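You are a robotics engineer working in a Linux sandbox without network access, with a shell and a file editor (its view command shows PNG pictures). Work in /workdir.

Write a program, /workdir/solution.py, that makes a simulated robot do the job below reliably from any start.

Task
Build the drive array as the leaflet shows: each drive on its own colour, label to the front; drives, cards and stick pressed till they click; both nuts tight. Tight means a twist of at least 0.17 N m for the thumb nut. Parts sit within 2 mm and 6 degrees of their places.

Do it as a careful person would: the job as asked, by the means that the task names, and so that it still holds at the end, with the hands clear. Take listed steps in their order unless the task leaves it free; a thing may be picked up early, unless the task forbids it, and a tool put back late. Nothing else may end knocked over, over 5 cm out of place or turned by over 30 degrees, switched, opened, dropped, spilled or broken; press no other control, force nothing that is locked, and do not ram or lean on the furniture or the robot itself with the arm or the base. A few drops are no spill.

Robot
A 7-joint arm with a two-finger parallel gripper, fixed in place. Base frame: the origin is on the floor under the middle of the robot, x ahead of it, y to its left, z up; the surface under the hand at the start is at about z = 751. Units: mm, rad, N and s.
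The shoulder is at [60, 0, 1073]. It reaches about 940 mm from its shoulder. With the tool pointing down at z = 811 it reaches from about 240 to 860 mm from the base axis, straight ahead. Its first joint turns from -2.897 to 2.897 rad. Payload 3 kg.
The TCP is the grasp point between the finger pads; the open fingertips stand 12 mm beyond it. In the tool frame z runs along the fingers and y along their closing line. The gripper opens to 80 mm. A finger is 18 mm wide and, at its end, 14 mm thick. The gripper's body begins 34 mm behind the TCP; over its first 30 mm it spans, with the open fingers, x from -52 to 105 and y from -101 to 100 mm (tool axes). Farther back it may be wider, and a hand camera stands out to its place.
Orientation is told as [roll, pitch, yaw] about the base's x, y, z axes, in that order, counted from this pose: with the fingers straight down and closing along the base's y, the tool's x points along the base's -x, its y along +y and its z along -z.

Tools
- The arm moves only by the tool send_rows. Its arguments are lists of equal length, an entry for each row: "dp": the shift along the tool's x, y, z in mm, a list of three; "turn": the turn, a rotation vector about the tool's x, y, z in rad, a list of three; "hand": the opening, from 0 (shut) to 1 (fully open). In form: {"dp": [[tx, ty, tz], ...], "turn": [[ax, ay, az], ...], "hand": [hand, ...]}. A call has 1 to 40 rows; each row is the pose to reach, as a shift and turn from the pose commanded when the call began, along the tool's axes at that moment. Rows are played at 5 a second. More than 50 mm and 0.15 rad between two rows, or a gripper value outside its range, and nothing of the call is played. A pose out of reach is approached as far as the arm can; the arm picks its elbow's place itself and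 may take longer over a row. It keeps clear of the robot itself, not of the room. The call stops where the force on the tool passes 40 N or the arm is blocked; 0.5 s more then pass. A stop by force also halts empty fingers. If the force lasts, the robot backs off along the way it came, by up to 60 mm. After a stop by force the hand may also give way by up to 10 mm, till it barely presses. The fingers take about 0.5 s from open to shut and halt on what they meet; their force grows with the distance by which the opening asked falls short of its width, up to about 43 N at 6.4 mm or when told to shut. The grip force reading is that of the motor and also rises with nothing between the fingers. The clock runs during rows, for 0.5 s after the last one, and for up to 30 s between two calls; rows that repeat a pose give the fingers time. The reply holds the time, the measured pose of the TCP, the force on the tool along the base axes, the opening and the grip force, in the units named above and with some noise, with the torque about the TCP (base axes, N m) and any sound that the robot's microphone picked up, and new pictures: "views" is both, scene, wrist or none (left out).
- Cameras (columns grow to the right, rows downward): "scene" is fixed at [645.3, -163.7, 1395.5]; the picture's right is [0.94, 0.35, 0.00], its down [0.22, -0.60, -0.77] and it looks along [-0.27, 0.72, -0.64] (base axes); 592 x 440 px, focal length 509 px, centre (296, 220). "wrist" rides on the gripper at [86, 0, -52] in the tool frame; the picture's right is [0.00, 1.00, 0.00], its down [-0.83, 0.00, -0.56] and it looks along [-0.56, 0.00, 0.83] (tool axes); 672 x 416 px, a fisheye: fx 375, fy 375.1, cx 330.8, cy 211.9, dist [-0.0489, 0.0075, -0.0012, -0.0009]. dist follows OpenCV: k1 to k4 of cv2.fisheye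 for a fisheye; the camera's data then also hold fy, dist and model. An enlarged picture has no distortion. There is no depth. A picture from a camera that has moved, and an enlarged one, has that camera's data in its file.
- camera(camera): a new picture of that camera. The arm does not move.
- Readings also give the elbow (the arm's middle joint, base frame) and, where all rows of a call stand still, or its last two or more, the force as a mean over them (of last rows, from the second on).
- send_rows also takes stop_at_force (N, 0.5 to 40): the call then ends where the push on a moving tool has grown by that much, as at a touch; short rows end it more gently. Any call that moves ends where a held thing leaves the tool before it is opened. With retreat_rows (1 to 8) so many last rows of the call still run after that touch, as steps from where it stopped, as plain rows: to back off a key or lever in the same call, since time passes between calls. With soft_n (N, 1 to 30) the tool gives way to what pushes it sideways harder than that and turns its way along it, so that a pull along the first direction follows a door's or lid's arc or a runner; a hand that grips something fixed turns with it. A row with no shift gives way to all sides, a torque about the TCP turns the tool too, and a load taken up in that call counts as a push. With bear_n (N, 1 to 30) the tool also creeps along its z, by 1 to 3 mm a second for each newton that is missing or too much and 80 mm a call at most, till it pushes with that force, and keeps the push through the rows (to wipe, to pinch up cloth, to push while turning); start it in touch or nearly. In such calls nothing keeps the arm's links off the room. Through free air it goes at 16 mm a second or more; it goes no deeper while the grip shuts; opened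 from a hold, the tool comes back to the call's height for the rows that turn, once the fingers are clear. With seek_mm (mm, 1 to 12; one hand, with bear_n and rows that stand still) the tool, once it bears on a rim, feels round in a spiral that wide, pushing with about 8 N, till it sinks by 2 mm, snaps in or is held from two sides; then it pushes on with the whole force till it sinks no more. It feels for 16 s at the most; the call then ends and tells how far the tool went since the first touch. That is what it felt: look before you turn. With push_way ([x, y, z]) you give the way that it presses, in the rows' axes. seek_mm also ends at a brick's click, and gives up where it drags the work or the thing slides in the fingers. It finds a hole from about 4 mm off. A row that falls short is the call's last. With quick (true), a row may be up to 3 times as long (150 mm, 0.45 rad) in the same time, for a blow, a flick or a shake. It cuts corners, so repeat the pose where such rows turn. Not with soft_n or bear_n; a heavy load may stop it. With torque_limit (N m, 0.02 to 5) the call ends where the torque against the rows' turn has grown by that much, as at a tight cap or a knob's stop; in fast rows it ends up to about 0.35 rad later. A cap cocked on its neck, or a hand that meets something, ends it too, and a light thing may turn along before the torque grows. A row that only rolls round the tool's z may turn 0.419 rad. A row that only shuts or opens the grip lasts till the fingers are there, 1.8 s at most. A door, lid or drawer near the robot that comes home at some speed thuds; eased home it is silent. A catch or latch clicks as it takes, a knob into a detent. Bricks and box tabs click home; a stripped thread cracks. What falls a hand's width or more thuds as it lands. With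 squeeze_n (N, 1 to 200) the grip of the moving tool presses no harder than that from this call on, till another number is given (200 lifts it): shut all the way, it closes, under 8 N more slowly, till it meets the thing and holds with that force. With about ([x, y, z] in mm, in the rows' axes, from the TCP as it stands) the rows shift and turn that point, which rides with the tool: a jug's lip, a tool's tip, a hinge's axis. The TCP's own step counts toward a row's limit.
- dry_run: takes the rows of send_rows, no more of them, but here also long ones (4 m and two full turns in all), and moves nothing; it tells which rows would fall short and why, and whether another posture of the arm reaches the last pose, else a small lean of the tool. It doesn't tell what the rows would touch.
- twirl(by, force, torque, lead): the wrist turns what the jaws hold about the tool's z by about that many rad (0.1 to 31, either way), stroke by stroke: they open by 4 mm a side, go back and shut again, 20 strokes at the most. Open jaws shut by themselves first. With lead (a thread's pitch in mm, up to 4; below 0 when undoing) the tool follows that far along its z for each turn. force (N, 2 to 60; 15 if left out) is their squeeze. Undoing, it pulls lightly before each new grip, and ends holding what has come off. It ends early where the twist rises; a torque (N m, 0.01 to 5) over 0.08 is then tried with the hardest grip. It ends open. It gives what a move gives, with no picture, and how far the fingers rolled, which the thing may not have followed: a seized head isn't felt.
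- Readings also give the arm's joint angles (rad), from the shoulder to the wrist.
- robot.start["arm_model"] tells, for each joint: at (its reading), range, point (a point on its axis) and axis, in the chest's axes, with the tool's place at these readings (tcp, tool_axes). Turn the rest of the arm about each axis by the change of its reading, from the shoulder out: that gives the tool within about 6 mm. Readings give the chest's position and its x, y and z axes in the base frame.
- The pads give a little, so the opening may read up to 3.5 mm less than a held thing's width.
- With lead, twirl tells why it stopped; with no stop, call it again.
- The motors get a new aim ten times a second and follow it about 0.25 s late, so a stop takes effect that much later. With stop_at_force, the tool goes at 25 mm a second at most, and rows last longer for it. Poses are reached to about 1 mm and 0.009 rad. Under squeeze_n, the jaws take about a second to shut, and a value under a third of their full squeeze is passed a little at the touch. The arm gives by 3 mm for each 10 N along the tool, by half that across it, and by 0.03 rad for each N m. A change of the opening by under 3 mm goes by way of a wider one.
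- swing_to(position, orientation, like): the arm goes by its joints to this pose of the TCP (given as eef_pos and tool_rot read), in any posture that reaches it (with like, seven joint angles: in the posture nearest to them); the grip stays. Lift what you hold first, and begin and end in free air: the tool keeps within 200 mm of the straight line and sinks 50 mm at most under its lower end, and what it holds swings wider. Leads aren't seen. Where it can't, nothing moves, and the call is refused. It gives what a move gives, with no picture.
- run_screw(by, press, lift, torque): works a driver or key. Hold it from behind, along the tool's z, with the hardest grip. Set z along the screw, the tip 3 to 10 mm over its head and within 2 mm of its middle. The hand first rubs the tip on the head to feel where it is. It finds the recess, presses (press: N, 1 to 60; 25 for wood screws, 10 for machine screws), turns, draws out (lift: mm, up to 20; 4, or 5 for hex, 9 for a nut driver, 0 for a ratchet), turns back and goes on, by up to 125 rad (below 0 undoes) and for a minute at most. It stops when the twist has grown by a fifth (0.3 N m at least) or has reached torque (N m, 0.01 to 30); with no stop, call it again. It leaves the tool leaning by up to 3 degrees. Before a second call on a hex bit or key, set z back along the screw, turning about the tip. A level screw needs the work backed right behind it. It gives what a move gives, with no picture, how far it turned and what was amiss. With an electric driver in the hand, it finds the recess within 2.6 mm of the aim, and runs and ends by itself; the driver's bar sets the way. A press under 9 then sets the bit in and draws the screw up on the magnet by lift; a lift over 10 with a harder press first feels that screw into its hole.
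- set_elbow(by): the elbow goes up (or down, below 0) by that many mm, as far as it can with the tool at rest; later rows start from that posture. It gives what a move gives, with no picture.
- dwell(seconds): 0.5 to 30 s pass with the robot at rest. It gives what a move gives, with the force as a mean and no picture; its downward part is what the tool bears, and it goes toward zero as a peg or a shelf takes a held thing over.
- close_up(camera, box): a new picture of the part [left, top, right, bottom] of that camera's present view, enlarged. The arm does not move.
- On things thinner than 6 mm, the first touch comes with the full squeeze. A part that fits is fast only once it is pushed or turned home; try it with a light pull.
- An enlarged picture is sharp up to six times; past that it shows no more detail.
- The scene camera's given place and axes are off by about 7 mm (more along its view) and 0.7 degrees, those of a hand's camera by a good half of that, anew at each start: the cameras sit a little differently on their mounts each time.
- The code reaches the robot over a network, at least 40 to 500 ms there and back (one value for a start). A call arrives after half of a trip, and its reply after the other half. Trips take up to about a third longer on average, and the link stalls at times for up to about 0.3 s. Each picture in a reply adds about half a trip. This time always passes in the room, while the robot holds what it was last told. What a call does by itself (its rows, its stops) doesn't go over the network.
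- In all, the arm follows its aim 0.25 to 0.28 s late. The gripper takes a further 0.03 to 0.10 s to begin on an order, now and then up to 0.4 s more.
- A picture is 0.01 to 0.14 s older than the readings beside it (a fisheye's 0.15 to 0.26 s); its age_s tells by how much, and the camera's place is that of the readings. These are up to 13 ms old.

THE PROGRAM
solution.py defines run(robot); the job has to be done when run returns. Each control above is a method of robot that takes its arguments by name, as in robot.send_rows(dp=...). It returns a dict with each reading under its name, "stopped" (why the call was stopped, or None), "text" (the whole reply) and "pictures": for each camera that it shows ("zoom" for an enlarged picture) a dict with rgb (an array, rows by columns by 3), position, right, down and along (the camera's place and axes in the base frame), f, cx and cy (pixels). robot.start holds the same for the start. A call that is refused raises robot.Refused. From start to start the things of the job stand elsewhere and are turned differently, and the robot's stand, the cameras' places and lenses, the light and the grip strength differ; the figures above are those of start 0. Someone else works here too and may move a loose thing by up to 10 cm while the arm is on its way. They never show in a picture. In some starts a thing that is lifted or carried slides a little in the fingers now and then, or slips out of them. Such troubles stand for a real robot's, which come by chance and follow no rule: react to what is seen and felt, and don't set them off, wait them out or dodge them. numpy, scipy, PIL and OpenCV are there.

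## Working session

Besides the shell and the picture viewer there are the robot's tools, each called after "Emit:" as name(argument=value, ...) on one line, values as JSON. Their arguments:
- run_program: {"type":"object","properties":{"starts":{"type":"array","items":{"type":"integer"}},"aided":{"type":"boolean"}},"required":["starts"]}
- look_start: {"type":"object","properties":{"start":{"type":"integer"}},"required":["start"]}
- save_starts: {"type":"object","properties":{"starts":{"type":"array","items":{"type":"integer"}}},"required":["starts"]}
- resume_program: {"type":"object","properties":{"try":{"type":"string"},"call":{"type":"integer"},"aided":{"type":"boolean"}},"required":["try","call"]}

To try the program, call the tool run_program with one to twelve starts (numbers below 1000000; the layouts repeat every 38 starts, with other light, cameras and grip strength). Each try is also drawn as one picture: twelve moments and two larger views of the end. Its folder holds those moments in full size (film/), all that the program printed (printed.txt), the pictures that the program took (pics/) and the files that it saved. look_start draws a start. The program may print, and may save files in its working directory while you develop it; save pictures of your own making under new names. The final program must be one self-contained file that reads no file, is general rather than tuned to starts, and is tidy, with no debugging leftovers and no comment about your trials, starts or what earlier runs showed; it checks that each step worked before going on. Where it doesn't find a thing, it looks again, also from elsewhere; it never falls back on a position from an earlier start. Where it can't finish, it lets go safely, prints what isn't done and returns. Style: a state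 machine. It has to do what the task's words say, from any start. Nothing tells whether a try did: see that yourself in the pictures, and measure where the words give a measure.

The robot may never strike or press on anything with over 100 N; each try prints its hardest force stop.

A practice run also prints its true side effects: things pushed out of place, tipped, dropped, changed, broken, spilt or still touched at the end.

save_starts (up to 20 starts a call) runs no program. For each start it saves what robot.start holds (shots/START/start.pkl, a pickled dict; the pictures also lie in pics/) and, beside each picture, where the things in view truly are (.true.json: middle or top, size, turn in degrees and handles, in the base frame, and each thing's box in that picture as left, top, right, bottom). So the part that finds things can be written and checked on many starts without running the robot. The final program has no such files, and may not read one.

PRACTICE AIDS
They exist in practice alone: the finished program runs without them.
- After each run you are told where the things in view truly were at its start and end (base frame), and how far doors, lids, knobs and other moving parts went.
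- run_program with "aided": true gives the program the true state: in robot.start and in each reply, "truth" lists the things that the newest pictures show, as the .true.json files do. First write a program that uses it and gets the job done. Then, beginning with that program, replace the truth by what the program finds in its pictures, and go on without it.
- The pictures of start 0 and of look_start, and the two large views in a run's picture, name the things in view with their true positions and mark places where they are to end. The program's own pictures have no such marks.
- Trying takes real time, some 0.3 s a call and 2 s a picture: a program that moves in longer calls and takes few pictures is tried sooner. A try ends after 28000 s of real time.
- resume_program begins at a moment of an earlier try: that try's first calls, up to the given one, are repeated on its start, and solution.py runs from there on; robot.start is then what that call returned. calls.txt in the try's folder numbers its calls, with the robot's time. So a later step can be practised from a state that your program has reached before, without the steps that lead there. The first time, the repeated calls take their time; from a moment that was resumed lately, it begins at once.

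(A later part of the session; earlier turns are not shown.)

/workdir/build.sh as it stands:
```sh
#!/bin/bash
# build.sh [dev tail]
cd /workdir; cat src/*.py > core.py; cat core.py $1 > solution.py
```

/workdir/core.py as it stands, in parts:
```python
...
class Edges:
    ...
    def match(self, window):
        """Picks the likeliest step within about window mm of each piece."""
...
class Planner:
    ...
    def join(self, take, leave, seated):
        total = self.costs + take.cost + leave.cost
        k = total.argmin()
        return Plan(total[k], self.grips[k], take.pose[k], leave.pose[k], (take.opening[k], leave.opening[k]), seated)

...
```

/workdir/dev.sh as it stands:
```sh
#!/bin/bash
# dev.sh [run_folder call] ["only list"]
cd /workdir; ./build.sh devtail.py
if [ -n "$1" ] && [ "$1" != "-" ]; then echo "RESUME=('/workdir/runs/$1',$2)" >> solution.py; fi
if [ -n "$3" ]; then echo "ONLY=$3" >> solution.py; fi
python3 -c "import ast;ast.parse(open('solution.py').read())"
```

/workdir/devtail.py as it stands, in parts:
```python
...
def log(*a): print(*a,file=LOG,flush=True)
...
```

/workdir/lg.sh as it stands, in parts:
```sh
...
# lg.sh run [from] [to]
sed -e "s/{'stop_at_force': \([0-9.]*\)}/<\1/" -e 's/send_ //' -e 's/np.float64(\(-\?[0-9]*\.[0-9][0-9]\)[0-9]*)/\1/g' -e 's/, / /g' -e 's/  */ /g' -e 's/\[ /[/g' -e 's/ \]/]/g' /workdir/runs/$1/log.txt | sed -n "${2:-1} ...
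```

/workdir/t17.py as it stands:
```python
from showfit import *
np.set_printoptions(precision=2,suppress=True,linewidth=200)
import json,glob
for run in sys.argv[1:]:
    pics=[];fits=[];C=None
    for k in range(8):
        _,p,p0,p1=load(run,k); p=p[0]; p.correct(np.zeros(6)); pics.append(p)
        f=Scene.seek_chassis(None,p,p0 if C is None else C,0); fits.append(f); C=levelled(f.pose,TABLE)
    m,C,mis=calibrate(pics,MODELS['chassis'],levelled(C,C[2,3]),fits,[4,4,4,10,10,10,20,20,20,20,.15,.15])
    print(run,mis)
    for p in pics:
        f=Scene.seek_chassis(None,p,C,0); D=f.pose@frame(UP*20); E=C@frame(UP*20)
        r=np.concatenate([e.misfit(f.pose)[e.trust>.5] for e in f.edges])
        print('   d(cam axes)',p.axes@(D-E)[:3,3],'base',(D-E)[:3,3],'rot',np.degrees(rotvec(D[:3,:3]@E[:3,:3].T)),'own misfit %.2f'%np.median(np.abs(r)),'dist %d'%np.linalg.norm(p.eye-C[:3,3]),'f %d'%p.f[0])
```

```bash
cd /workdir; python3 t17.py 026_start21 026_start9
```

```text
026_start21 0.19488978310035227
   d(cam axes) [ 0.08 -0.21 -0.09] base [-0.15  0.19 -0.04] rot [ 0.03 -0.25  0.01] own misfit 0.15 dist 280 f 714
   d(cam axes) [-0.07  0.18 -0.22] base [ 0.12 -0.15  0.22] rot [ 0.07  0.16 -0.05] own misfit 0.16 dist 322 f 739
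   d(cam axes) [0.16 0.05 0.57] base [ 0.14  0.37 -0.44] rot [ 0.29 -0.02  0.16] own misfit 0.21 dist 280 f 548
   d(cam axes) [-0.02  0.   -0.47] base [0.02 0.   0.47] rot [ 0.07  0.13 -0.05] own misfit 0.17 dist 282 f 547
   d(cam axes) [ 0.24 -0.22  0.85] base [-0.31  0.22 -0.83] rot [0.29 0.14 0.02] own misfit 0.19 dist 361 f 774
   d(cam axes) [ 0.01  0.   -0.16] base [ 0.   -0.01  0.16] rot [ 0.03  0.13 -0.03] own misfit 0.16 dist 322 f 645
   d(cam axes) [ 0.18 -0.62  0.36] base [ 0.34 -0.09 -0.64] rot [-0.14  0.01 -0.05] own misfit 0.21 dist 281 f 541
   d(cam axes) [-0.21 -0.06 -0.28] base [-0.16  0.16  0.28] rot [ 0.08  0.15 -0.05] own misfit 0.14 dist 322 f 735
026_start9 0.11818134748075397
   d(cam axes) [-0.17 -0.28  0.22] base [-0.18 -0.09 -0.34] rot [-0.14 -0.16 -0.02] own misfit 0.08 dist 358 f 950
   d(cam axes) [ 0.05 -0.17 -0.06] base [-0.09  0.15  0.06] rot [-0.02 -0.1  -0.03] own misfit 0.10 dist 291 f 612
   d(cam axes) [-0.14  0.14  0.46] base [ 0.39  0.07 -0.31] rot [ 0.09 -0.31  0.04] own misfit 0.13 dist 287 f 532
   d(cam axes) [ 0.12  0.15 -0.08] base [-0.12  0.15  0.08] rot [ 0.07  0.   -0.02] own misfit 0.11 dist 291 f 560
   d(cam axes) [-0.09 -0.    0.19] base [ 0.06  0.12 -0.16] rot [ 0.03 -0.05  0.01] own misfit 0.09 dist 285 f 579
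   d(cam axes) [ 0.1   0.03 -0.19] base [-0.01 -0.1   0.19] rot [-0.    0.09 -0.03] own misfit 0.11 dist 371 f 750
   d(cam axes) [ 0.05 -0.03 -0.13] base [ 0.1  -0.05  0.09] rot [-0.11  0.07  0.01] own misfit 0.11 dist 286 f 570
   d(cam axes) [ 0.06 -0.04 -0.12] base [ 0.07 -0.02  0.11] rot [-0.06  0.01 -0.02] own misfit 0.08 dist 331 f 720
```

```bash
cd /workdir; sed -i 's/if misfit < 0.16:/if misfit < 0.22:/; s/return misfit < 0.25/return misfit < 0.35/' src/60_sight.py; ./dev.sh
```

```text
(no output)
```

Emit:
run_program(starts=[5,16,19,21,24,28,34,35], aided=true)

```text
start 5: the program ran to its end; ended at 1405 s after 720 calls; force stops 0; side effects: none; picture: runs/027_start5/film.png
truly, at the start (base frame, mm): array chassis middle [542.0, -6.0, 826.0], turned 4.0 degrees; guide comb middle [507.0, 390.0, 782.0], turned -62.0 degrees; long sleeve middle [622.0, 232.0, 780.0], turned -97.0 degrees; guide comb middle [618.0, 373.0, 782.0], turned 154.0 degrees; long sleeve middle [403.0, 106.0, 780.0], turned -97.0 degrees; top plate middle [360.0, 245.0, 762.0], turned 67.0 degrees; black fan middle [363.0, 61.0, 782.0], turned -81.0 degrees; white dust filter middle [591.0, -264.0, 788.0], turned -94.0 degrees; purple cache battery middle [304.0, -24.0, 773.0], turned -148.0 degrees; red array drive middle [529.0, 236.0, 813.0], turned -94.0 degrees; yellow array drive middle [469.0, 240.0, 813.0], turned -94.0 degrees; green array drive middle [559.0, 234.0, 813.0], turned -94.0 degrees; blue array drive middle [499.0, 238.0, 813.0], turned -94.0 degrees; thumb nut middle [345.0, 141.0, 762.0], turned 180.0 degrees; thumb nut middle [426.0, -165.0, 762.0], turned -2.0 degrees; red controller card middle [572.0, -171.0, 790.0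], turned -94.0 degrees
truly, at the end (base frame, mm): array chassis middle [542.0, -6.0, 826.0], turned 4.0 degrees; guide comb middle [583.0, -3.0, 796.0], turned 4.0 degrees; long sleeve middle [584.0, -3.0, 854.0], turned -7.0 degrees; guide comb middle [500.0, -9.0, 796.0], turned -176.0 degrees; long sleeve middle [498.0, -9.0, 854.0], turned 176.0 degrees; top plate middle [361.0, 245.0, 762.0], turned 67.0 degrees; black fan middle [620.0, 14.0, 796.0], turned -176.0 degrees; white dust filter middle [651.0, 17.0, 796.0], turned 4.0 degrees; purple cache battery middle [436.0, -52.0, 787.0], turned -176.0 degrees; red array drive middle [544.0, -42.0, 827.0], turned 4.0 degrees; yellow array drive middle [542.0, -18.0, 827.0], turned 4.0 degrees; green array drive middle [541.0, 6.0, 827.0], turned 4.0 degrees; blue array drive middle [539.0, 30.0, 827.0], turned 4.0 degrees; thumb nut middle [585.0, -3.0, 903.0], turned -154.0 degrees; thumb nut middle [498.0, -9.0, 903.0], turned 143.0 degrees; red controller card middle [465.0, -12.0, 798.0], turned 4.0 degrees
trouble top plate it does not go in
done 16 real 1074s

start 16: the program ran to its end; ended at 1427 s after 681 calls; force stops 0; side effects: none; picture: runs/027_start16/film.png
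truly, at the start (base frame, mm): array chassis middle [344.0, 503.0, 826.0], turned 25.0 degrees; guide comb middle [144.0, 747.0, 782.0], turned 45.0 degrees; long sleeve middle [273.0, 782.0, 780.0], turned -122.0 degrees; guide comb middle [-79.0, 646.0, 782.0], turned -172.0 degrees; long sleeve middle [72.0, 794.0, 780.0], turned -45.0 degrees; top plate middle [53.0, 698.0, 762.0], turned 44.0 degrees; black fan middle [349.0, 219.0, 782.0], turned -110.0 degrees; white dust filter middle [546.0, 322.0, 788.0], turned -56.0 degrees; purple cache battery middle [392.0, 268.0, 773.0], turned -89.0 degrees; red array drive middle [251.0, 682.0, 813.0], turned -51.0 degrees; yellow array drive middle [204.0, 644.0, 813.0], turned -51.0 degrees; green array drive middle [274.0, 701.0, 813.0], turned -51.0 degrees; blue array drive middle [228.0, 663.0, 813.0], turned -51.0 degrees; thumb nut middle [171.0, 395.0, 762.0], turned -148.0 degrees; thumb nut middle [434.0, 202.0, 762.0], turned 137.0 degrees; red controller card middle [474.0, 383.0, 790.0], turned -56.0 degrees
truly, at the end (base frame, mm): array chassis middle [344.0, 502.0, 826.0], turned 25.0 degrees; guide comb middle [80.0, 509.0, 782.0], turned -60.0 degrees; long sleeve middle [383.0, 521.0, 854.0], turned 136.0 degrees; guide comb middle [382.0, 520.0, 796.0], turned 25.0 degrees; long sleeve middle [304.0, 484.0, 794.0], turned -166.0 degrees; top plate middle [53.0, 699.0, 762.0], turned 44.0 degrees; black fan middle [351.0, 218.0, 782.0], turned -110.0 degrees; white dust filter middle [439.0, 561.0, 796.0], turned -155.0 degrees; purple cache battery middle [262.0, 423.0, 787.0], turned -155.0 degrees; red array drive middle [359.0, 470.0, 827.0], turned 25.0 degrees; yellow array drive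 middle [349.0, 492.0, 827.0], turned 25.0 degrees; green array drive middle [339.0, 513.0, 827.0], turned -155.0 degrees; blue array drive middle [227.0, 663.0, 813.0], turned -51.0 degrees; thumb nut middle [305.0, 484.0, 903.0], turned 6.0 degrees; thumb nut middle [383.0, 521.0, 903.0], turned 89.0 degrees; red controller card middle [274.0, 471.0, 799.0], turned 24.0 degrees
trouble fan it did not come free (stopped in row 5: the held thing left 
trouble fan not found
trouble first comb it does not go in
trouble blue drive it does not go in
trouble blue drive the arm was stopped on its way (stopped in row 1: the force 
trouble blue drive the arm was stopped on its way (stopped in row 1: the force 
trouble blue drive the arm was stopped on its way (stopped in row 1: the force 
trouble top plate it does not go in
done 13 real 1011s

start 19: the program ran to its end; ended at 1378 s after 666 calls; force stops 0; side effects: none; picture: runs/027_start19/film.png
truly, at the start (base frame, mm): array chassis middle [496.0, 427.0, 826.0], turned -123.0 degrees; guide comb middle [113.0, 685.0, 782.0], turned -1.0 degrees; long sleeve middle [311.0, 769.0, 780.0], turned 10.0 degrees; guide comb middle [141.0, 591.0, 782.0], turned -51.0 degrees; long sleeve middle [224.0, 797.0, 780.0], turned -50.0 degrees; top plate middle [260.0, 485.0, 762.0], turned -137.0 degrees; black fan middle [529.0, 254.0, 782.0], turned -50.0 degrees; white dust filter middle [701.0, 312.0, 788.0], turned -38.0 degrees; purple cache battery middle [384.0, 287.0, 773.0], turned -139.0 degrees; red array drive middle [347.0, 648.0, 813.0], turned -26.0 degrees; yellow array drive middle [321.0, 594.0, 813.0], turned -26.0 degrees; green array drive middle [361.0, 674.0, 813.0],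 turned -26.0 degrees; blue array drive middle [334.0, 621.0, 813.0], turned -26.0 degrees; thumb nut middle [315.0, 337.0, 762.0], turned -155.0 degrees; thumb nut middle [377.0, 518.0, 762.0], turned -43.0 degrees; red controller card middle [613.0, 348.0, 790.0], turned -38.0 degrees
truly, at the end (base frame, mm): array chassis middle [496.0, 428.0, 826.0], turned -122.0 degrees; guide comb middle [111.0, 691.0, 782.0], turned 0.0 degrees; guide comb middle [473.0, 393.0, 796.0], turned -122.0 degrees; top plate middle [262.0, 486.0, 762.0], turned -137.0 degrees; black fan middle [465.0, 353.0, 796.0], turned 57.0 degrees; white dust filter middle [448.0, 326.0, 796.0], turned -123.0 degrees; purple cache battery middle [522.0, 539.0, 787.0], turned 58.0 degrees; red array drive middle [465.0, 447.0, 827.0], turned -122.0 degrees; yellow array drive middle [486.0, 434.0, 827.0], turned -123.0 degrees; green array drive middle [506.0, 421.0, 827.0], turned -123.0 degrees; blue array drive middle [526.0, 408.0, 827.0], turned -122.0 degrees; thumb nut middle [472.0, 391.0, 903.0], turned 17.0 degrees; thumb nut middle [519.0, 464.0, 903.0], turned -120.0 degrees; red controller card middle [537.0, 492.0, 798.0], turned -122.0 degrees; teal memory module middle [574.0, 506.0, 781.0], turned -123.0 degrees; orange boot stick middle [404.0, 373.0, 790.0], turned -122.0 degrees
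trouble second comb it does not go in
trouble second sleeve it does not go in
trouble top plate it does not go in
done 14 real 1023s

start 21: the program ran to its end; ended at 1237 s after 611 calls; force stops 0; side effects: none; picture: runs/027_start21/film.png
truly, at the start (base frame, mm): array chassis middle [340.0, 420.0, 826.0], turned 147.0 degrees; guide comb middle [108.0, 735.0, 782.0], turned 129.0 degrees; long sleeve middle [43.0, 586.0, 780.0], turned 83.0 degrees; guide comb middle [-8.0, 619.0, 782.0], turned -22.0 degrees; long sleeve middle [131.0, 827.0, 780.0], turned 134.0 degrees; top plate middle [83.0, 406.0, 762.0], turned 60.0 degrees; black fan middle [469.0, 508.0, 782.0], turned 97.0 degrees; white dust filter middle [603.0, 285.0, 788.0], turned -37.0 degrees; purple cache battery middle [406.0, 110.0, 773.0], turned -149.0 degrees; red array drive middle [200.0, 633.0, 813.0], turned -32.0 degrees; yellow array drive middle [167.0, 582.0, 813.0], turned -32.0 degrees; green array drive middle [216.0, 658.0, 813.0], turned -32.0 degrees; blue array drive middle [183.0, 607.0, 813.0], turned -32.0 degrees; thumb nut middle [222.0, 303.0, 762.0], turned -3.0 degrees; thumb nut middle [472.0, 166.0, 762.0], turned 30.0 degrees; red controller card middle [515.0, 320.0, 790.0], turned -37.0 degrees
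truly, at the end (base frame, mm): array chassis middle [340.0, 420.0, 826.0], turned 147.0 degrees; guide comb middle [108.0, 735.0, 782.0], turned 129.0 degrees; long sleeve middle [377.0, 397.0, 794.0], turned 80.0 degrees; guide comb middle [-8.0, 619.0, 782.0], turned -22.0 degrees; top plate middle [83.0, 406.0, 762.0], turned 59.0 degrees; black fan middle [266.0, 451.0, 796.0], turned -32.0 degrees; white dust filter middle [240.0, 469.0, 796.0], turned 147.0 degrees; purple cache battery middle [451.0, 394.0, 787.0], turned 147.0 degrees; red array drive middle [360.0, 451.0, 827.0], turned 148.0 degrees; yellow array drive middle [347.0, 430.0, 827.0], turned 147.0 degrees; green array drive middle [334.0, 410.0, 827.0], turned 147.0 degrees; blue array drive middle [319.0, 390.0, 827.0], turned -33.0 degrees; thumb nut middle [304.0, 444.0, 903.0], turned -144.0 degrees; thumb nut middle [377.0, 397.0, 903.0], turned -73.0 degrees; red controller card middle [405.0, 380.0, 799.0], turned 147.0 degrees; teal memory module middle [567.0, 313.0, 773.0], turned -37.0 degrees
trouble memory card the hand has no room for it
trouble first comb the hand has no room for it
trouble second comb it does not go in
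trouble top plate it does not go in
done 13 real 893s

start 24: the program ran to its end; ended at 1482 s after 706 calls; force stops 1, the hardest at 42 N; side effects: none; picture: runs/027_start24/film.png
truly, at the start (base frame, mm): array chassis middle [436.0, 502.0, 826.0], turned 62.0 degrees; guide comb middle [204.0, 838.0, 782.0], turned -137.0 degrees; long sleeve middle [306.0, 592.0, 780.0], turned -26.0 degrees; guide comb middle [85.0, 752.0, 782.0], turned 41.0 degrees; long sleeve middle [406.0, 673.0, 780.0], turned 152.0 degrees; top plate middle [173.0, 552.0, 762.0], turned -27.0 degrees; black fan middle [571.0, 237.0, 782.0], turned 32.0 degrees; white dust filter middle [680.0, 337.0, 788.0], turned -49.0 degrees; purple cache battery middle [350.0, 297.0, 773.0], turned 159.0 degrees; red array drive middle [269.0, 711.0, 813.0], turned -52.0 degrees; yellow array drive middle [222.0, 674.0, 813.0], turned -52.0 degrees; green array drive middle [293.0, 730.0, 813.0], turned -52.0 degrees; blue array drive middle [246.0, 693.0, 813.0], turned -52.0 degrees; thumb nut middle [16.0, 617.0, 762.0], turned 41.0 degrees; thumb nut middle [441.0, 223.0, 762.0], turned 116.0 degrees; red controller card middle [601.0, 389.0, 790.0], turned -49.0 degrees
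truly, at the end (base frame, mm): array chassis middle [436.0, 502.0, 826.0], turned 62.0 degrees; guide comb middle [416.0, 465.0, 796.0], turned -118.0 degrees; long sleeve middle [415.0, 463.0, 854.0], turned -139.0 degrees; guide comb middle [456.0, 539.0, 796.0], turned 62.0 degrees; long sleeve middle [456.0, 540.0, 854.0], turned -98.0 degrees; top plate middle [174.0, 552.0, 762.0], turned -27.0 degrees; black fan middle [461.0, 578.0, 796.0], turned 62.0 degrees; white dust filter middle [525.0, 450.0, 782.0], turned 173.0 degrees; purple cache battery middle [418.0, 389.0, 787.0], turned 62.0 degrees; red array drive middle [468.0, 485.0, 827.0], turned 62.0 degrees; yellow array drive middle [447.0, 496.0, 827.0], turned 62.0 degrees; green array drive middle [425.0, 508.0, 827.0], turned 62.0 degrees; blue array drive middle [404.0, 519.0, 827.0], turned 62.0 degrees; thumb nut middle [457.0, 540.0, 903.0], turned -36.0 degrees; thumb nut middle [415.0, 464.0, 903.0], turned -9.0 degrees; red controller card middle [400.0, 433.0, 800.0], turned 62.0 degrees
trouble dust filter the arm was stopped on its way (the held thing left the tool
trouble top plate it does not go in
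trouble first thumb nut it is not in the fingers
done 15 real 1104s

start 28: the program ran to its end; ended at 1458 s after 722 calls; force stops 0; side effects: none; picture: runs/027_start28/film.png
truly, at the start (base frame, mm): array chassis middle [427.0, 403.0, 826.0], turned 56.0 degrees; guide comb middle [186.0, 714.0, 782.0], turned 136.0 degrees; long sleeve middle [280.0, 469.0, 780.0], turned 120.0 degrees; guide comb middle [86.0, 559.0, 782.0], turned -154.0 degrees; long sleeve middle [86.0, 478.0, 780.0], turned 58.0 degrees; top plate middle [146.0, 414.0, 762.0], turned -133.0 degrees; black fan middle [203.0, 304.0, 782.0], turned -19.0 degrees; white dust filter middle [638.0, 249.0, 788.0], turned -54.0 degrees; purple cache battery middle [321.0, 180.0, 773.0], turned -139.0 degrees; red array drive middle [234.0, 591.0, 813.0], turned -52.0 degrees; yellow array drive middle [186.0, 554.0, 813.0], turned -52.0 degrees; green array drive middle [258.0, 609.0, 813.0], turned -52.0 degrees; blue array drive middle [210.0, 573.0, 813.0], turned -52.0 degrees; thumb nut middle [348.0, 240.0, 762.0], turned -101.0 degrees; thumb nut middle [434.0, 132.0, 762.0], turned -132.0 degrees; red controller card middle [564.0, 308.0, 790.0], turned -54.0 degrees
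truly, at the end (base frame, mm): array chassis middle [426.0, 403.0, 826.0], turned 56.0 degrees; guide comb middle [450.0, 438.0, 796.0], turned 56.0 degrees; long sleeve middle [401.0, 367.0, 794.0], turned -1.0 degrees; guide comb middle [85.0, 561.0, 782.0], turned -155.0 degrees; long sleeve middle [451.0, 439.0, 854.0], turned 160.0 degrees; top plate middle [146.0, 414.0, 762.0], turned -133.0 degrees; black fan middle [459.0, 477.0, 796.0], turned 56.0 degrees; white dust filter middle [477.0, 503.0, 796.0], turned 56.0 degrees; purple cache battery middle [396.0, 293.0, 787.0], turned -125.0 degrees; red array drive middle [456.0, 383.0, 827.0], turned 55.0 degrees; yellow array drive middle [436.0, 397.0, 827.0], turned 55.0 degrees; green array drive middle [416.0, 410.0, 827.0], turned 56.0 degrees; blue array drive middle [396.0, 424.0, 827.0], turned 55.0 degrees; thumb nut middle [451.0, 439.0, 903.0], turned -94.0 degrees; thumb nut middle [402.0, 368.0, 903.0], turned 37.0 degrees; red controller card middle [383.0, 341.0, 798.0], turned 55.0 degrees
trouble orange stick it does not go in
trouble first comb it does not go in
trouble top plate it does not go in
done 14 real 1091s

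start 34: the program ran to its end; ended at 1600 s after 844 calls; force stops 0; side effects: none; picture: runs/027_start34/film.png
truly, at the start (base frame, mm): array chassis middle [306.0, 487.0, 826.0], turned -157.0 degrees; guide comb middle [222.0, 618.0, 782.0], turned 138.0 degrees; long sleeve middle [183.0, 367.0, 780.0], turned 143.0 degrees; guide comb middle [-20.0, 769.0, 782.0], turned -100.0 degrees; long sleeve middle [92.0, 458.0, 780.0], turned -16.0 degrees; top plate middle [66.0, 552.0, 762.0], turned 137.0 degrees; black fan middle [298.0, 263.0, 782.0], turned -60.0 degrees; white dust filter middle [528.0, 333.0, 788.0], turned -41.0 degrees; purple cache battery middle [169.0, 321.0, 773.0], turned -11.0 degrees; red array drive middle [144.0, 733.0, 813.0], turned -72.0 degrees; yellow array drive middle [87.0, 715.0, 813.0], turned -72.0 degrees; green array drive middle [172.0, 742.0, 813.0], turned -72.0 degrees; blue array drive middle [115.0, 724.0, 813.0], turned -72.0 degrees; thumb nut middle [228.0, 307.0, 762.0], turned -153.0 degrees; thumb nut middle [394.0, 274.0, 762.0], turned -160.0 degrees; red controller card middle [442.0, 374.0, 790.0], turned -41.0 degrees
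truly, at the end (base frame, mm): array chassis middle [323.0, 490.0, 826.0], turned -156.0 degrees; guide comb middle [339.0, 511.0, 802.0], turned 25.0 degrees; long sleeve middle [412.0, 517.0, 773.0], turned -148.0 degrees; guide comb middle [350.0, 498.0, 862.0], turned 27.0 degrees; long sleeve middle [92.0, 456.0, 780.0], turned -17.0 degrees; top plate middle [312.0, 484.0, 907.0], turned -156.0 degrees; black fan middle [297.0, 263.0, 782.0], turned -60.0 degrees; white dust filter middle [169.0, 412.0, 755.0], turned 66.0 degrees; purple cache battery middle [427.0, 623.0, 771.0], turned -126.0 degrees; red array drive middle [144.0, 733.0, 813.0], turned -72.0 degrees; yellow array drive middle [86.0, 714.0, 813.0], turned -72.0 degrees; green array drive middle [290.0, 462.0, 829.0], turned -157.0 degrees; blue array drive middle [191.0, 347.0, 763.0], turned 114.0 degrees; thumb nut middle [354.0, 530.0, 776.0], turned -157.0 degrees; thumb nut middle [409.0, 264.0, 764.0], turned -145.0 degrees; red controller card middle [428.0, 386.0, 763.0], turned 139.0 degrees
ouble red controller card the arm was stopped on its way (stopped in row 1: the force 
trouble red controller card the arm was stopped on its way (stopped in row 1: the force 
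trouble red controller card the arm was stopped on its way (stopped in row 1: the force 
trouble red controller card the arm was stopped on its way (stopped in row 1: the force 
trouble red controller card the arm was stopped on its way (stopped in row 1: the force 
trouble red controller card the arm was stopped on its way (stopped in row 1: the force 
trouble red controller card the arm was stopped on its way (stopped in row 1: the force 
trouble red controller card the arm was stopped on its way (stopped in row 1: the force 
trouble red controller card the arm was stopped on its way (stopped in row 1: the force 
trouble red controller card the arm was stopped on its way (stopped in row 1: the force 
trouble red controller card the arm was stopped on its way (stopped in row 1: the force 
trouble red controller card the arm was stopped on its way (stopped in row 1: the force 
trouble red controller card the arm was stopped on its way (stopped in row 1: the force 
trouble red controller card the arm was stopped on its way (stopped in row 1: the force 
trouble red controller card the arm was stopped on its way (stopped in row 1: the force 
trouble red controller card the arm was stopped on its way (stopped in row 2: the force 
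trouble dust filter the chassis is not where it was
trouble dust filter not found
trouble orange stick the chassis is not where it was
trouble orange stick not found
trouble fan it does not go in
trouble first comb the chassis is not where it was
trouble first comb not found
trouble second comb the chassis is not where it was
trouble second comb not found
trouble first sleeve the chassis is not where it was
trouble first sleeve not found
trouble second sleeve it does not go in
trouble green drive the chassis is not where it was
trouble green drive not found
trouble blue drive the chassis is not where it was
trouble blue drive not found
trouble yellow drive the arm was stopped on its way (stopped in row 4: the force 
trouble red drive the arm was stopped on its way (stopped in row 3: the force 
trouble top plate the chassis is not where it was
trouble top plate not found
trouble first thumb nut the arm was stopped on its way (stopped in row 6: the held t
trouble second thumb nut the chassis is not where it was
trouble second thumb nut not found
done 2 real 1201s

start 35: the program ran to its end; ended at 1346 s after 720 calls; force stops 0; side effects: none; picture: runs/027_start35/film.png
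truly, at the start (base frame, mm): array chassis middle [381.0, 425.0, 826.0], turned 47.0 degrees; guide comb middle [170.0, 737.0, 782.0], turned 35.0 degrees; long sleeve middle [246.0, 300.0, 780.0], turned -94.0 degrees; guide comb middle [96.0, 636.0, 782.0], turned -146.0 degrees; long sleeve middle [121.0, 828.0, 780.0], turned -99.0 degrees; top plate middle [-20.0, 590.0, 762.0], turned 168.0 degrees; black fan middle [125.0, 485.0, 782.0], turned 3.0 degrees; white dust filter middle [559.0, 213.0, 788.0], turned -46.0 degrees; purple cache battery middle [417.0, 86.0, 773.0], turned -137.0 degrees; red array drive middle [266.0, 565.0, 813.0], turned -20.0 degrees; yellow array drive middle [245.0, 509.0, 813.0], turned -20.0 degrees; green array drive middle [276.0, 593.0, 813.0], turned -20.0 degrees; blue array drive middle [255.0, 537.0, 813.0], turned -20.0 degrees; thumb nut middle [391.0, 276.0, 762.0], turned 27.0 degrees; thumb nut middle [361.0, 161.0, 762.0], turned 12.0 degrees; red controller card middle [477.0, 262.0, 790.0], turned -46.0 degrees
truly, at the end (base frame, mm): array chassis middle [381.0, 425.0, 826.0], turned 47.0 degrees; guide comb middle [352.0, 394.0, 796.0], turned -133.0 degrees; long sleeve middle [351.0, 393.0, 854.0], turned 178.0 degrees; guide comb middle [409.0, 456.0, 796.0], turned 47.0 degrees; top plate middle [381.0, 424.0, 893.0], turned -132.0 degrees; black fan middle [424.0, 492.0, 796.0], turned 47.0 degrees; white dust filter middle [446.0, 516.0, 796.0], turned -133.0 degrees; purple cache battery middle [335.0, 320.0, 787.0], turned -132.0 degrees; red array drive middle [407.0, 400.0, 827.0], turned 47.0 degrees; yellow array drive middle [390.0, 417.0, 827.0], turned 47.0 degrees; green array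 drive middle [372.0, 433.0, 827.0], turned 47.0 degrees; blue array drive middle [354.0, 449.0, 827.0], turned 47.0 degrees; thumb nut middle [410.0, 457.0, 903.0], turned -58.0 degrees; thumb nut middle [351.0, 393.0, 903.0], turned -172.0 degrees; red controller card middle [329.0, 369.0, 798.0], turned 47.0 degrees; teal memory module middle [290.0, 362.0, 781.0], turned 47.0 degrees
done 17 real 1026s
```

```bash
cd /workdir; cat > held.py <<'EOF'
import sys,re,glob
import numpy as np
for d in sorted(glob.glob('runs/%s_start*'%sys.argv[1])):
    print('==',d[5:]); part=''; first=None; out=[]
    for l in open(d+'/log.txt'):
        m=re.match(r'#(\d+) pic\d+ locate (.*) \(',l)
        if m: part=m.group(2); first=None
        m=re.match(r'\s+HELD #(\d+) (\w+) (.*) \[(.*)\]',l)
        if m:
            v=np.array(m.group(4).split(),float)
            if first is None: first=v
            if np.abs(v-first)[:3].max()>2.4 or abs(v[3])>3 or (abs(v[4]-first[4])>3 and 'nut' not in part and 'sleeve' not in part and m.group(2)!='tighten'):
                if m.group(2) not in('tighten','release'): out.append('%s #%s %s %s'%(part.split()[-1],m.group(1),m.group(2),' '.join('%g'%x for x in v.round(0))))
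        if 'TROUBLE' in l and 'stopped in row 1: the force' not in l: out.append('T '+l[8:110].strip())
    print('\n'.join('   '+o for o in out[:int(sys.argv[2]) if len(sys.argv)>2 else 14]))
EOF
python3 held.py 027
```

```text
== 027_start16
   T fan ('it did not come free (stopped in row 5: the held thing left the tool; the commanded pose is now
   T fan ('not found', 'survey')
   comb #275 carry 2 0 1 7 1
   comb #287 insert 2 3 6 7 -0
   comb #288 insert 2 3 7 9 -0
   T first comb ('it does not go in', 'end')
   comb #289 skip 2 2 5 7 -0
   comb #290 skip 2 3 5 0 0
   comb #291 skip 3 3 6 7 -0
   comb #314 carry 2 -1 -1 11 1
   drive #456 insert -1 -0 8 0 0
   T blue drive ('it does not go in', 'end')
   drive #499 skip 0 1 -14 0 -0
   drive #535 insert 0 24 1 0 0
== 027_start19
   card #132 carry -4 0 0 5 -0
   comb #316 carry 2 1 -0 22 1
   comb #328 insert 3 -2 7 8 1
   comb #329 insert 4 -4 10 11 2
   T second comb ('it does not go in', 'end')
   comb #330 skip 3 -3 7 8 1
   comb #331 skip 3 -3 8 13 1
   comb #332 skip 3 -3 7 9 1
   T second sleeve ('it does not go in', 'end')
   drive #479 insert 0 -23 -8 0 -0
   drive #480 insert 0 -24 -1 0 -0
   drive #518 insert -0 24 -0 0 -1
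   drive #556 insert -0 25 -0 0 -1
   T top plate ('it does not go in', 'end')
== 027_start21
   T memory card ('the hand has no room for it', 'end')
   fan #205 carry -0 0 1 18 0
   T first comb ('the hand has no room for it', 'end')
   comb #242 carry 3 0 -0 9 0
   T second comb ('it does not go in', 'end')
   comb #267 skip 3 1 1 8 0
   sleeve #331 carry -0 -0 1 19 -75
   sleeve #347 insert 0 -2 -0 1 -68
   drive #425 insert -1 -23 -0 0 -0
   drive #426 insert -1 -21 0 0 -0
   drive #464 insert -0 24 -0 0 -0
   drive #502 insert -1 24 -0 0 -0
   T top plate ('it does not go in', 'end')
   plate #538 skip -1 1 -4 0 0
== 027_start24
   card #131 carry -4 -1 0 11 0
   card #143 insert -6 1 2 4 1
   T dust filter ('the arm was stopped on its way (the held thing left the tool; the commanded pose is now
   drive #474 insert 1 -23 -8 0 0
   drive #475 insert -0 -23 -0 0 0
   drive #513 insert 0 24 -0 0 0
   drive #551 insert -0 24 0 0 0
   T top plate ('it does not go in', 'end')
   nut #606 pick -4 1 -19 14 77
   nut #607 pick -1 0 -21 0 76
   T first thumb nut ('it is not in the fingers', 'search')
== 027_start28
   T orange stick ('it does not go in', 'end')
   comb #269 carry 2 1 -0 4 -1
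   comb #281 insert 3 -1 2 4 -1
   T first comb ('it does not go in', 'end')
   comb #287 skip 2 2 -1 7 -1
   drive #513 insert -0 -24 1 0 1
   drive #550 insert -1 23 -8 0 1
   drive #551 insert -1 24 0 0 1
   drive #588 insert 0 24 -7 0 -0
   drive #589 insert 0 24 0 0 -0
   T top plate ('it does not go in', 'end')
   plate #625 skip 0 -0 -5 1 -0
== 027_start34
   card #153 pick -4 3 -13 6 0
   card #156 carry -3 4 -15 8 0
   card #165 insert -4 -2 -10 3 0
   card #171 insert -1 -2 -9 6 1
   T red controller card ('it does not go in', 'end')
   card #176 skip -2 -1 -10 4 -0
   card #210 skip -3 1 -9 2 -0
   T red controller card ("the arm was stopped on its way (stopped in row 2: the force on the tool changed
   card #233 skip -4 1 -8 0 1
   card #234 skip -4 1 -8 2 0
   T dust filter ('the chassis is not where it was', 'search')
   T dust filter ('not found', 'survey')
   T orange stick ('the chassis is not where it was', 'search')
   T orange stick ('not found', 'survey')
== 027_start35
   drive #510 insert -0 -24 -0 0 -0
   drive #547 insert -1 23 -8 0 -0
   drive #548 insert -0 24 -0 0 -0
   drive #585 insert -0 23 -8 0 -1
   drive #586 insert 0 24 -0 0 -1
== 027_start5
   comb #292 carry 2 0 -0 4 -0
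   drive #535 insert 0 -24 -0 0 -0
   drive #573 insert 0 24 -0 0 -0
   drive #611 insert 0 24 -1 0 -0
   T top plate ('it does not go in', 'end')
```

```bash
cd /workdir; cat > seg.sh <<'EOF'
#!/bin/bash
# seg.sh run from_call to_call
awk -v a=$2 -v b=$3 '{ if (match($0,/#[0-9]+/)) n=substr($0,RSTART+1,RLENGTH-1)+0; if (n>=a && n<=b) print }' /workdir/runs/$1/log.txt | sed -e "s/{'stop_at_force': \([0-9.]*\)}/<\1/" -e 's/send_ //' -e 's/, / /g' -e 's/  */ /g' -e 's/\[ /[/g' -e 's/ \]/]/g' -e 's/ sd \[.*//' -e 's/ t[0-9]* F/ F/' -e 's/ pic[0-9]*//' | { [ -n "$Q" ] && cat || sed -e 's/Q \[[^]]*\] //'; } | grep -v '^ #[0-9]* [0-9]* <5 F[^|]*o [0-9.]* $' | cut -c1-${W:-170}
EOF
chmod +x seg.sh; echo S16; Q=1 ./seg.sh 027_start16 258 289; echo S28; Q=1 ./seg.sh 027_start28 256 287; echo S5 plate; grep -n "TROUBLE" runs/027_start5/log.txt
```

```text
S16
#264 pick (499s)
 #265 3 F [-0.08 -0.14 0.01] Q [0.03 0.02 -0.01] o 34.4 
 #266 8 F [-0.04 -0.01 0.15] Q [0.0 0.0 0.0] o 34.4 
 #271 3 F [0.12 -0.25 0.14] Q [-0.03 0.0 -0.01] o 19.6 
 HELD #272k guide comb [2.5 -0.1 1. 0. 0.]
 #273 8 F [-0.14 0.1 -0.93] Q [0.02 -0.01 0.03] o 19.6 
 load 1.08
#273 carry (505s)
 HELD #275 carry guide comb [2.5 0.2 0.7 7. 0.6]
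 HELD #276 carry guide comb [2. 0.6 0.3 0. 0.4]
#277 align (515s)
 #278 2 F [0.01 -0.21 -1.16] Q [0.03 0.04 0.01] o 19.6 rel [-0.7 0.6 156.4] r[0.1 0.1 -0.3] 
 fit 48 comb 2 q0.86 [78 70] d [0.3 1. 0.5] r[0.6 -0.1 0.1]
 fit 49 chassis 1 q0.97 [180] d [0.1 0.1 0.] r[0. 0. 0.1]
#281 insert (519s)
 #282 2 <5 F [0.0 0.6 -1.1] Q [0.03 -0.01 0.0] o 19.6 rel [-0.1 -1.3 147.7] r[0. 0. 0.2] 
 #283 2 <5 F [0.5 -0.1 -1.3] Q [0.02 0.02 0.02] o 19.6 rel [0.1 0.6 142.5] r[0. 0. 0.1] 
 #284 2 <5 F [0.5 0.3 -1.4] Q [-0.02 0.02 -0.01] o 19.6 rel [-1.2 -0.6 137.2] r[-0. 0.1 0.2] 
 #285 12 <16 F [-0.4 0.5 -0.9] Q [0.07 0.03 -0.03] o 19.6 rel [-0.5 0.5 126.1] r[-0. -0. 0.2] 
 #286 3 F [-0.35 0.18 -1.12] Q [0.05 0.02 0.0] o 19.6 rel [-0.6 0.4 126.4] r[-0. -0. 0.1] 
 HELD #287 insert guide comb [2.1 3. 6. 7. -0.1]
 #287 7 <16 F [-0.7 1.9 -0.5] Q [0.1 0.07 0.0] o 19.6 rel [-0.9 -5.8 116.] r[-0.5 0.1 0.2] STOP
 HELD #288 insert guide comb [2.4 3. 6.6 9. -0.1]
 #288 40 <16 F [-0.9 1.1 1.6] Q [0.11 0.09 -0.02] o 19.6 rel [-0.7 -7.2 115.3] r[-0.6 0.1 0.2] STOP
TROUBLE first comb ('it does not go in' 'end')
#288 skip (528s)
 HELD #289 skip guide comb [2.1 2.4 5. 7. -0.]
 #289 4 <8 F [0.7 0.3 -1.3] Q [0.05 0.0 0.0] o 19.6 rel [-0.9 -5.1 160.9] r[-0.3 0.1 0.2] 
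S28
#258 pick (509s)
 #259 3 F [0.03 0.13 -0.02] Q [0.03 0.02 0.01] o 34.0 
 #260 8 F [0.08 0.01 -0.01] Q [0.0 0.05 0.0] o 34.0 
 #265 3 F [0.08 0.48 -0.1] Q [-0.01 0.01 0.04] o 19.2 
 HELD #266k guide comb [2.1 -0.1 -0.7 0. -0.1]
 #267 8 F [-0.1 0.09 -1.05] Q [0.01 0.02 0.0] o 19.2 
 load 1.04
#267 carry (516s)
 HELD #269 carry guide comb [2.3 0.6 -0.2 4. -0.8]
 HELD #270 carry guide comb [1.8 1. -0.7 0. -0.7]
#271 align (526s)
 #272 2 F [-0.19 -0.31 -1.07] Q [-0.05 -0.05 0.01] o 19.2 rel [0.5 0.9 156.4] r[0.2 -0.1 0.2] 
 fit 47 comb 2 q0.95 [77 36] d [-0.3 0.2 -0.7] r[0.2 0. -0.4]
 fit 48 chassis 1 q0.98 [127] d [0.4 -0.1 0.] r[-0. -0. 0.]
#275 insert (530s)
 #276 2 <5 F [0.9 -0.5 -1.1] Q [-0.06 -0.01 -0.04] o 19.2 rel [0.3 -0.2 147.8] r[0.2 -0.1 0.2] 
 #277 2 <5 F [0.1 1.0 0.2] Q [-0.01 -0.05 0.0] o 19.2 rel [0.3 -0.4 142.2] r[0.2 -0.1 0.2] 
 #278 2 <5 F [0.7 -0.2 -2.4] Q [-0.02 -0.01 0.03] o 19.2 rel [-0.3 0.4 136.6] r[0.2 -0.1 0.2] 
 #279 11 <16 F [0.5 0.3 -2.2] Q [-0.04 -0.02 0.05] o 19.2 rel [-0.7 0.2 126.5] r[0.2 -0.1 0.2] 
 #280 3 F [-0.16 0.12 -0.82] Q [-0.04 -0.03 0.01] o 19.2 rel [-0.7 0.2 126.6] r[0.2 -0.1 0.2] 
 HELD #281 insert guide comb [2.8 -1.4 2. 4. -0.6]
 #281 7 <16 F [2.2 -1.1 -1.3] Q [-0.1 -0.15 0.0] o 19.2 rel [-1.2 2.7 118.2] r[0.1 0.1 0.1] STOP
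 HELD #282 insert guide comb [1.8 -0.6 1.2 1. -0.6]
 #282 40 <16 F [0.6 0.0 1.0] Q [-0.02 -0.08 -0.03] o 19.2 rel [-0.3 0.5 80.] r[0.1 -0.1 0.2] 
 #283 40 <16 F [0.0 -0.3 -0.9] Q [0.0 -0.01 -0.01] o 19.2 rel [-0.4 -0.2 39.9] r[-0. -0.1 0.2] 
 #284 40 <16 F [-0.9 -1.4 4.4] Q [-0.06 0.06 0.23] o 19.2 rel [0.2 -0.2 2.] r[-0.1 -0.2 0.6] 
 #285 6 <16 F [-3.1 -3.2 15.3] Q [-0.05 0.14 0.24] o 19.2 rel [-0.3 -0.2 1.9] r[-0.2 -0.1 0.6] 
TROUBLE first comb ('it does not go in' 'end')
#285 skip (555s)
 #286 12 <8 F [1.3 -0.4 -0.5] Q [-0.03 -0.04 0.03] o 19.2 rel [-0.6 0.1 161.2] r[-0. -0.1 0.2] 
 HELD #287 skip guide comb [2. 1.5 -0.8 7. -1.]
 #287 swing 0 F [0.2 1.0 0.3] Q [0.0 0.0 0.01] o 19.2 rel [34.7 -204. 175.1] r[3.4 3.2 75.5] 
S5 plate
620:TROUBLE top plate ('it does not go in', 'end')
```

```bash
cd /workdir; for s in 5 24 19 28; do echo S$s; n=$(grep -B1 "TROUBLE top plate" runs/027_start$s/log.txt | grep -o '#[0-9]*' | head -1 | tr -d '#'); Q=1 ./seg.sh 027_start$s $((n-4)) $n | grep -v skip; done;  echo S19 sleeve; n=$(grep -B1 "TROUBLE second sleeve" runs/027_start19/log.txt | grep -o '#[0-9]*' | head -1 | tr -d '#'); Q=1 ./seg.sh 027_start19 $((n-8)) $n; echo S19 comb;  Q=1 ./seg.sh 027_start19 324 329; echo S21 comb; n=$(grep -B1 "TROUBLE second comb" runs/027_start21/log.txt | grep -o '#[0-9]*' | head -1 | tr -d '#'); Q=1 ./seg.sh 027_start21 $((n-8)) $n
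```

```text
S5
 #641 2 <5 F [0.5 -0.5 -1.4] Q [-0.01 0.01 -0.02] o 13.9 rel [0.3 -0.1 30.9] r[-0. 0.1 -0.1] 
 #642 2 <5 F [0.0 -0.4 -1.3] Q [0.01 0.02 -0.01] o 13.9 rel [0.1 -0.2 25.6] r[-0. 0.1 -0.1] 
 #643 2 <5 F [-0.2 -0.4 -1.4] Q [0.01 0.0 0.01] o 13.9 rel [-0.1 -0. 19.6] r[-0. 0.1 -0.1] 
 #644 11 <16 F [-0.3 0.3 -1.2] Q [-0.02 0.02 -0.05] o 13.9 rel [-0.3 -0. 8.7] r[-0. 0.1 -0.1] 
 HELD #645 insert top plate [0. -0.5 -0. 2. 0.5]
 #645 16 <16 F [-1.0 -0.2 1.0] Q [-0.01 -0.06 0.03] o 13.9 rel [-0. -0.1 2.8] r[0.1 -0.4 -0.1] STOP
TROUBLE top plate ('it does not go in' 'end')
S24
 #581 2 <5 F [-0.1 0.1 -1.1] Q [0.01 -0.01 -0.03] o 13.5 rel [-0.8 -0.1 31.5] r[0.2 -0. 0.] stops so far: 1 the hardest at 42 N
 #582 2 <5 F [-0.2 0.0 -1.6] Q [0.02 -0.02 0.0] o 13.5 rel [-0.2 1. 24.] r[0.2 -0. 0.] stops so far: 1 the hardest at 42 N
 #583 1 <5 F [1.8 -1.8 -1.8] Q [-0.05 0.01 -0.08] o 13.5 rel [0.7 -0.3 21.5] r[0.1 0.1 -0.1] stops so far: 1 the hardest at 42 N | STOP
 #584 13 <16 F [1.8 -3.7 0.4] Q [-0.04 -0.05 -0.07] o 13.5 rel [0.5 -0. 10.2] r[0. 0.1 -0.4] stops so far: 1 the hardest at 42 N
 #585 18 <16 F [-0.1 -2.3 0.8] Q [-0.04 -0.03 0.0] o 13.5 rel [0.6 -0.1 9.7] r[-0.1 -0.1 -0.3] stops so far: 1 the hardest at 42 N | STOP
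TROUBLE top plate ('it does not go in' 'end')
S19
 #588 1 <5 F [-0.3 -0.2 -1.2] Q [0.0 0.03 0.03] o 13.7 rel [-0.1 -0.1 20.] r[0.1 -0.1 0.2] 
 #589 12 <16 F [-0.3 -3.1 12.0] Q [-0.16 0.09 0.01] o 13.7 rel [-0.2 -0.1 17.] r[0.3 0.1 0.2] 
 #590 3 F [-1.33 -2.72 12.88] Q [-0.09 0.05 -0.04] o 13.7 rel [-0.4 -0.1 17.] r[0.3 0.1 0.2] 
 #591 4 <16 F [-0.5 0.0 0.2] Q [0.05 -0.04 0.0] o 13.7 rel [-0.9 -0.1 16.9] r[0.3 0.4 0.3] STOP
 #592 24 <16 F [-1.9 -1.6 -0.6] Q [0.01 0.03 0.04] o 13.7 rel [0.5 -0. 16.5] r[-0.1 0.1 0.3] STOP
TROUBLE top plate ('it does not go in' 'end')
S28
 #619 2 <5 F [0.0 0.1 -1.2] Q [-0.01 -0.03 0.03] o 13.2 rel [0.2 -0.1 31.3] r[-0.1 -0.1 0.2] 
 #620 2 <5 F [0.8 -0.3 -0.3] Q [-0.04 0.0 -0.01] o 13.2 rel [0.2 -0. 25.] r[-0.2 -0.1 0.2] 
 #621 1 <5 F [0.1 0.3 -1.1] Q [0.0 0.03 0.0] o 13.2 rel [0.2 0.2 20.] r[-0.2 -0.2 0.2] 
 #622 11 <16 F [-0.2 0.1 -1.6] Q [-0.01 0.01 -0.01] o 13.2 rel [0.3 -0.3 8.3] r[-0.2 -0.1 0.2] 
 #623 16 <16 F [-0.5 -0.5 0.5] Q [0.02 -0.01 -0.01] o 13.2 rel [0.3 -0.2 4.3] r[-0.2 -0.1 0.2] STOP
TROUBLE top plate ('it does not go in' 'end')
S19 sleeve
#397 insert (667s)
 #398 2 <5 F [-0.4 -0.3 -0.5] Q [0.0 0.0 0.04] o 13.9 rel [0.4 -0.1 88.] r[-0. -0. 0.1] 
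 #399 2 <5 F [0.1 -0.4 0.2] Q [0.03 -0.04 0.01] o 13.9 rel [0.2 0.2 81.7] r[-0. -0. 0.1] 
 #400 1 <5 F [0.0 0.1 0.4] Q [0.0 -0.01 0.01] o 13.9 rel [0.3 0. 76.5] r[-0. -0. 0.1] 
 #401 11 <16 F [-1.0 0.3 -0.2] Q [0.01 0.01 0.01] o 13.9 rel [0.3 -0. 66.5] r[-0. -0. 0.1] 
 #402 3 F [-0.2 0.12 -0.17] Q [0.01 -0.03 -0.03] o 13.9 rel [0.2 -0.1 66.6] r[-0. -0. 0.1] 
 #403 7 <16 F [-1.4 0.0 1.1] Q [-0.02 0.06 0.0] o 13.8 rel [0.8 0. 62.2] r[-0. 0.1 0.2] STOP
 HELD #404 insert long sleeve [0.1 0. -0.9 0. 32.4]
 #404 40 <16 F [-0.7 -0.5 -0.5] Q [0.02 0.01 0.03] o 13.8 rel [1. 0.1 61.1] r[-0. -0.2 0.2] STOP
TROUBLE second sleeve ('it does not go in' 'end')
#404 skip (674s)
S19 comb
 #324 2 <5 F [0.0 -0.1 -1.2] Q [0.0 -0.04 0.0] o 19.6 rel [0.3 -1.1 142.2] r[0.2 -0.1 -0.1] 
 #325 2 <5 F [-0.6 -0.1 -0.7] Q [-0.03 -0.05 0.01] o 19.6 rel [-0.6 -0. 137.7] r[0.2 -0.1 -0.1] 
 #326 12 <16 F [0.5 -0.4 -0.4] Q [-0.04 0.0 0.0] o 19.6 rel [-0.9 -0.9 125.3] r[0.3 -0.1 -0.1] 
 #327 3 F [-0.06 0.05 -0.84] Q [-0.01 -0.01 0.0] o 19.6 rel [-0.9 -0.9 125.4] r[0.3 -0.1 -0.1] 
 HELD #328 insert guide comb [3.3 -2.5 7.4 8. 1.]
 #328 7 <16 F [-0.4 0.1 1.9] Q [-0.01 0.03 -0.03] o 19.5 rel [-2. 5.9 114.3] r[0.5 0.4 -0.3] STOP
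 HELD #329 insert guide comb [4. -3.6 10.1 11. 1.6]
 #329 40 <16 F [-3.2 -0.9 4.6] Q [-0.07 0.02 0.09] o 19.6 rel [-2.7 8.5 111.7] r[0.7 0.7 0.1] STOP
TROUBLE second comb ('it does not go in' 'end')
#329 skip (583s)
S21 comb
 #257 3 F [0.13 -0.22 -1.08] Q [0.05 0.01 -0.01] o 19.6 rel [-0.6 -0.1 86.2] r[-0. -0.1 -0.3] 
 #258 7 <16 F [0.1 0.3 -0.7] Q [0.03 0.01 -0.03] o 19.6 rel [-0.7 -0.1 66.6] r[-0. -0.1 -0.3] 
 #259 3 F [0.22 0.08 -0.73] Q [0.03 -0.07 0.08] o 19.6 rel [-0.6 -0.3 66.2] r[-0. -0.1 -0.2] 
 #260 7 <16 F [0.0 1.0 -1.2] Q [0.05 -0.03 0.02] o 19.6 rel [-0.5 -0.7 46.3] r[-0. -0.1 -0.3] 
 #261 3 F [0.08 -0.05 -1.01] Q [0.04 -0.05 0.04] o 19.6 rel [-0.4 -0.7 46.5] r[-0. -0.1 -0.2] 
 #262 7 <16 F [0.2 0.2 -0.7] Q [0.03 -0.04 0.01] o 19.6 rel [-0.4 -0.4 26.6] r[-0. -0.1 -0.3] 
 #263 3 F [-0.2 -0.15 -1.01] Q [0.03 0.0 -0.01] o 19.6 rel [-0.4 -0.4 26.7] r[-0. -0.1 -0.2] 
 #264 7 <16 F [0.6 0.3 -0.7] Q [0.07 -0.04 0.01] o 19.6 rel [-0.4 -0.1 7.6] r[-0. -0.1 -0.3] 
 #265 15 <16 F [-0.5 -0.9 2.8] Q [-0.01 0.03 -0.01] o 19.6 rel [-0.5 -0.1 1.6] r[-0.1 -0.1 -0.3] STOP
TROUBLE second comb ('it does not go in' 'end')
#265 skip (492s)
```

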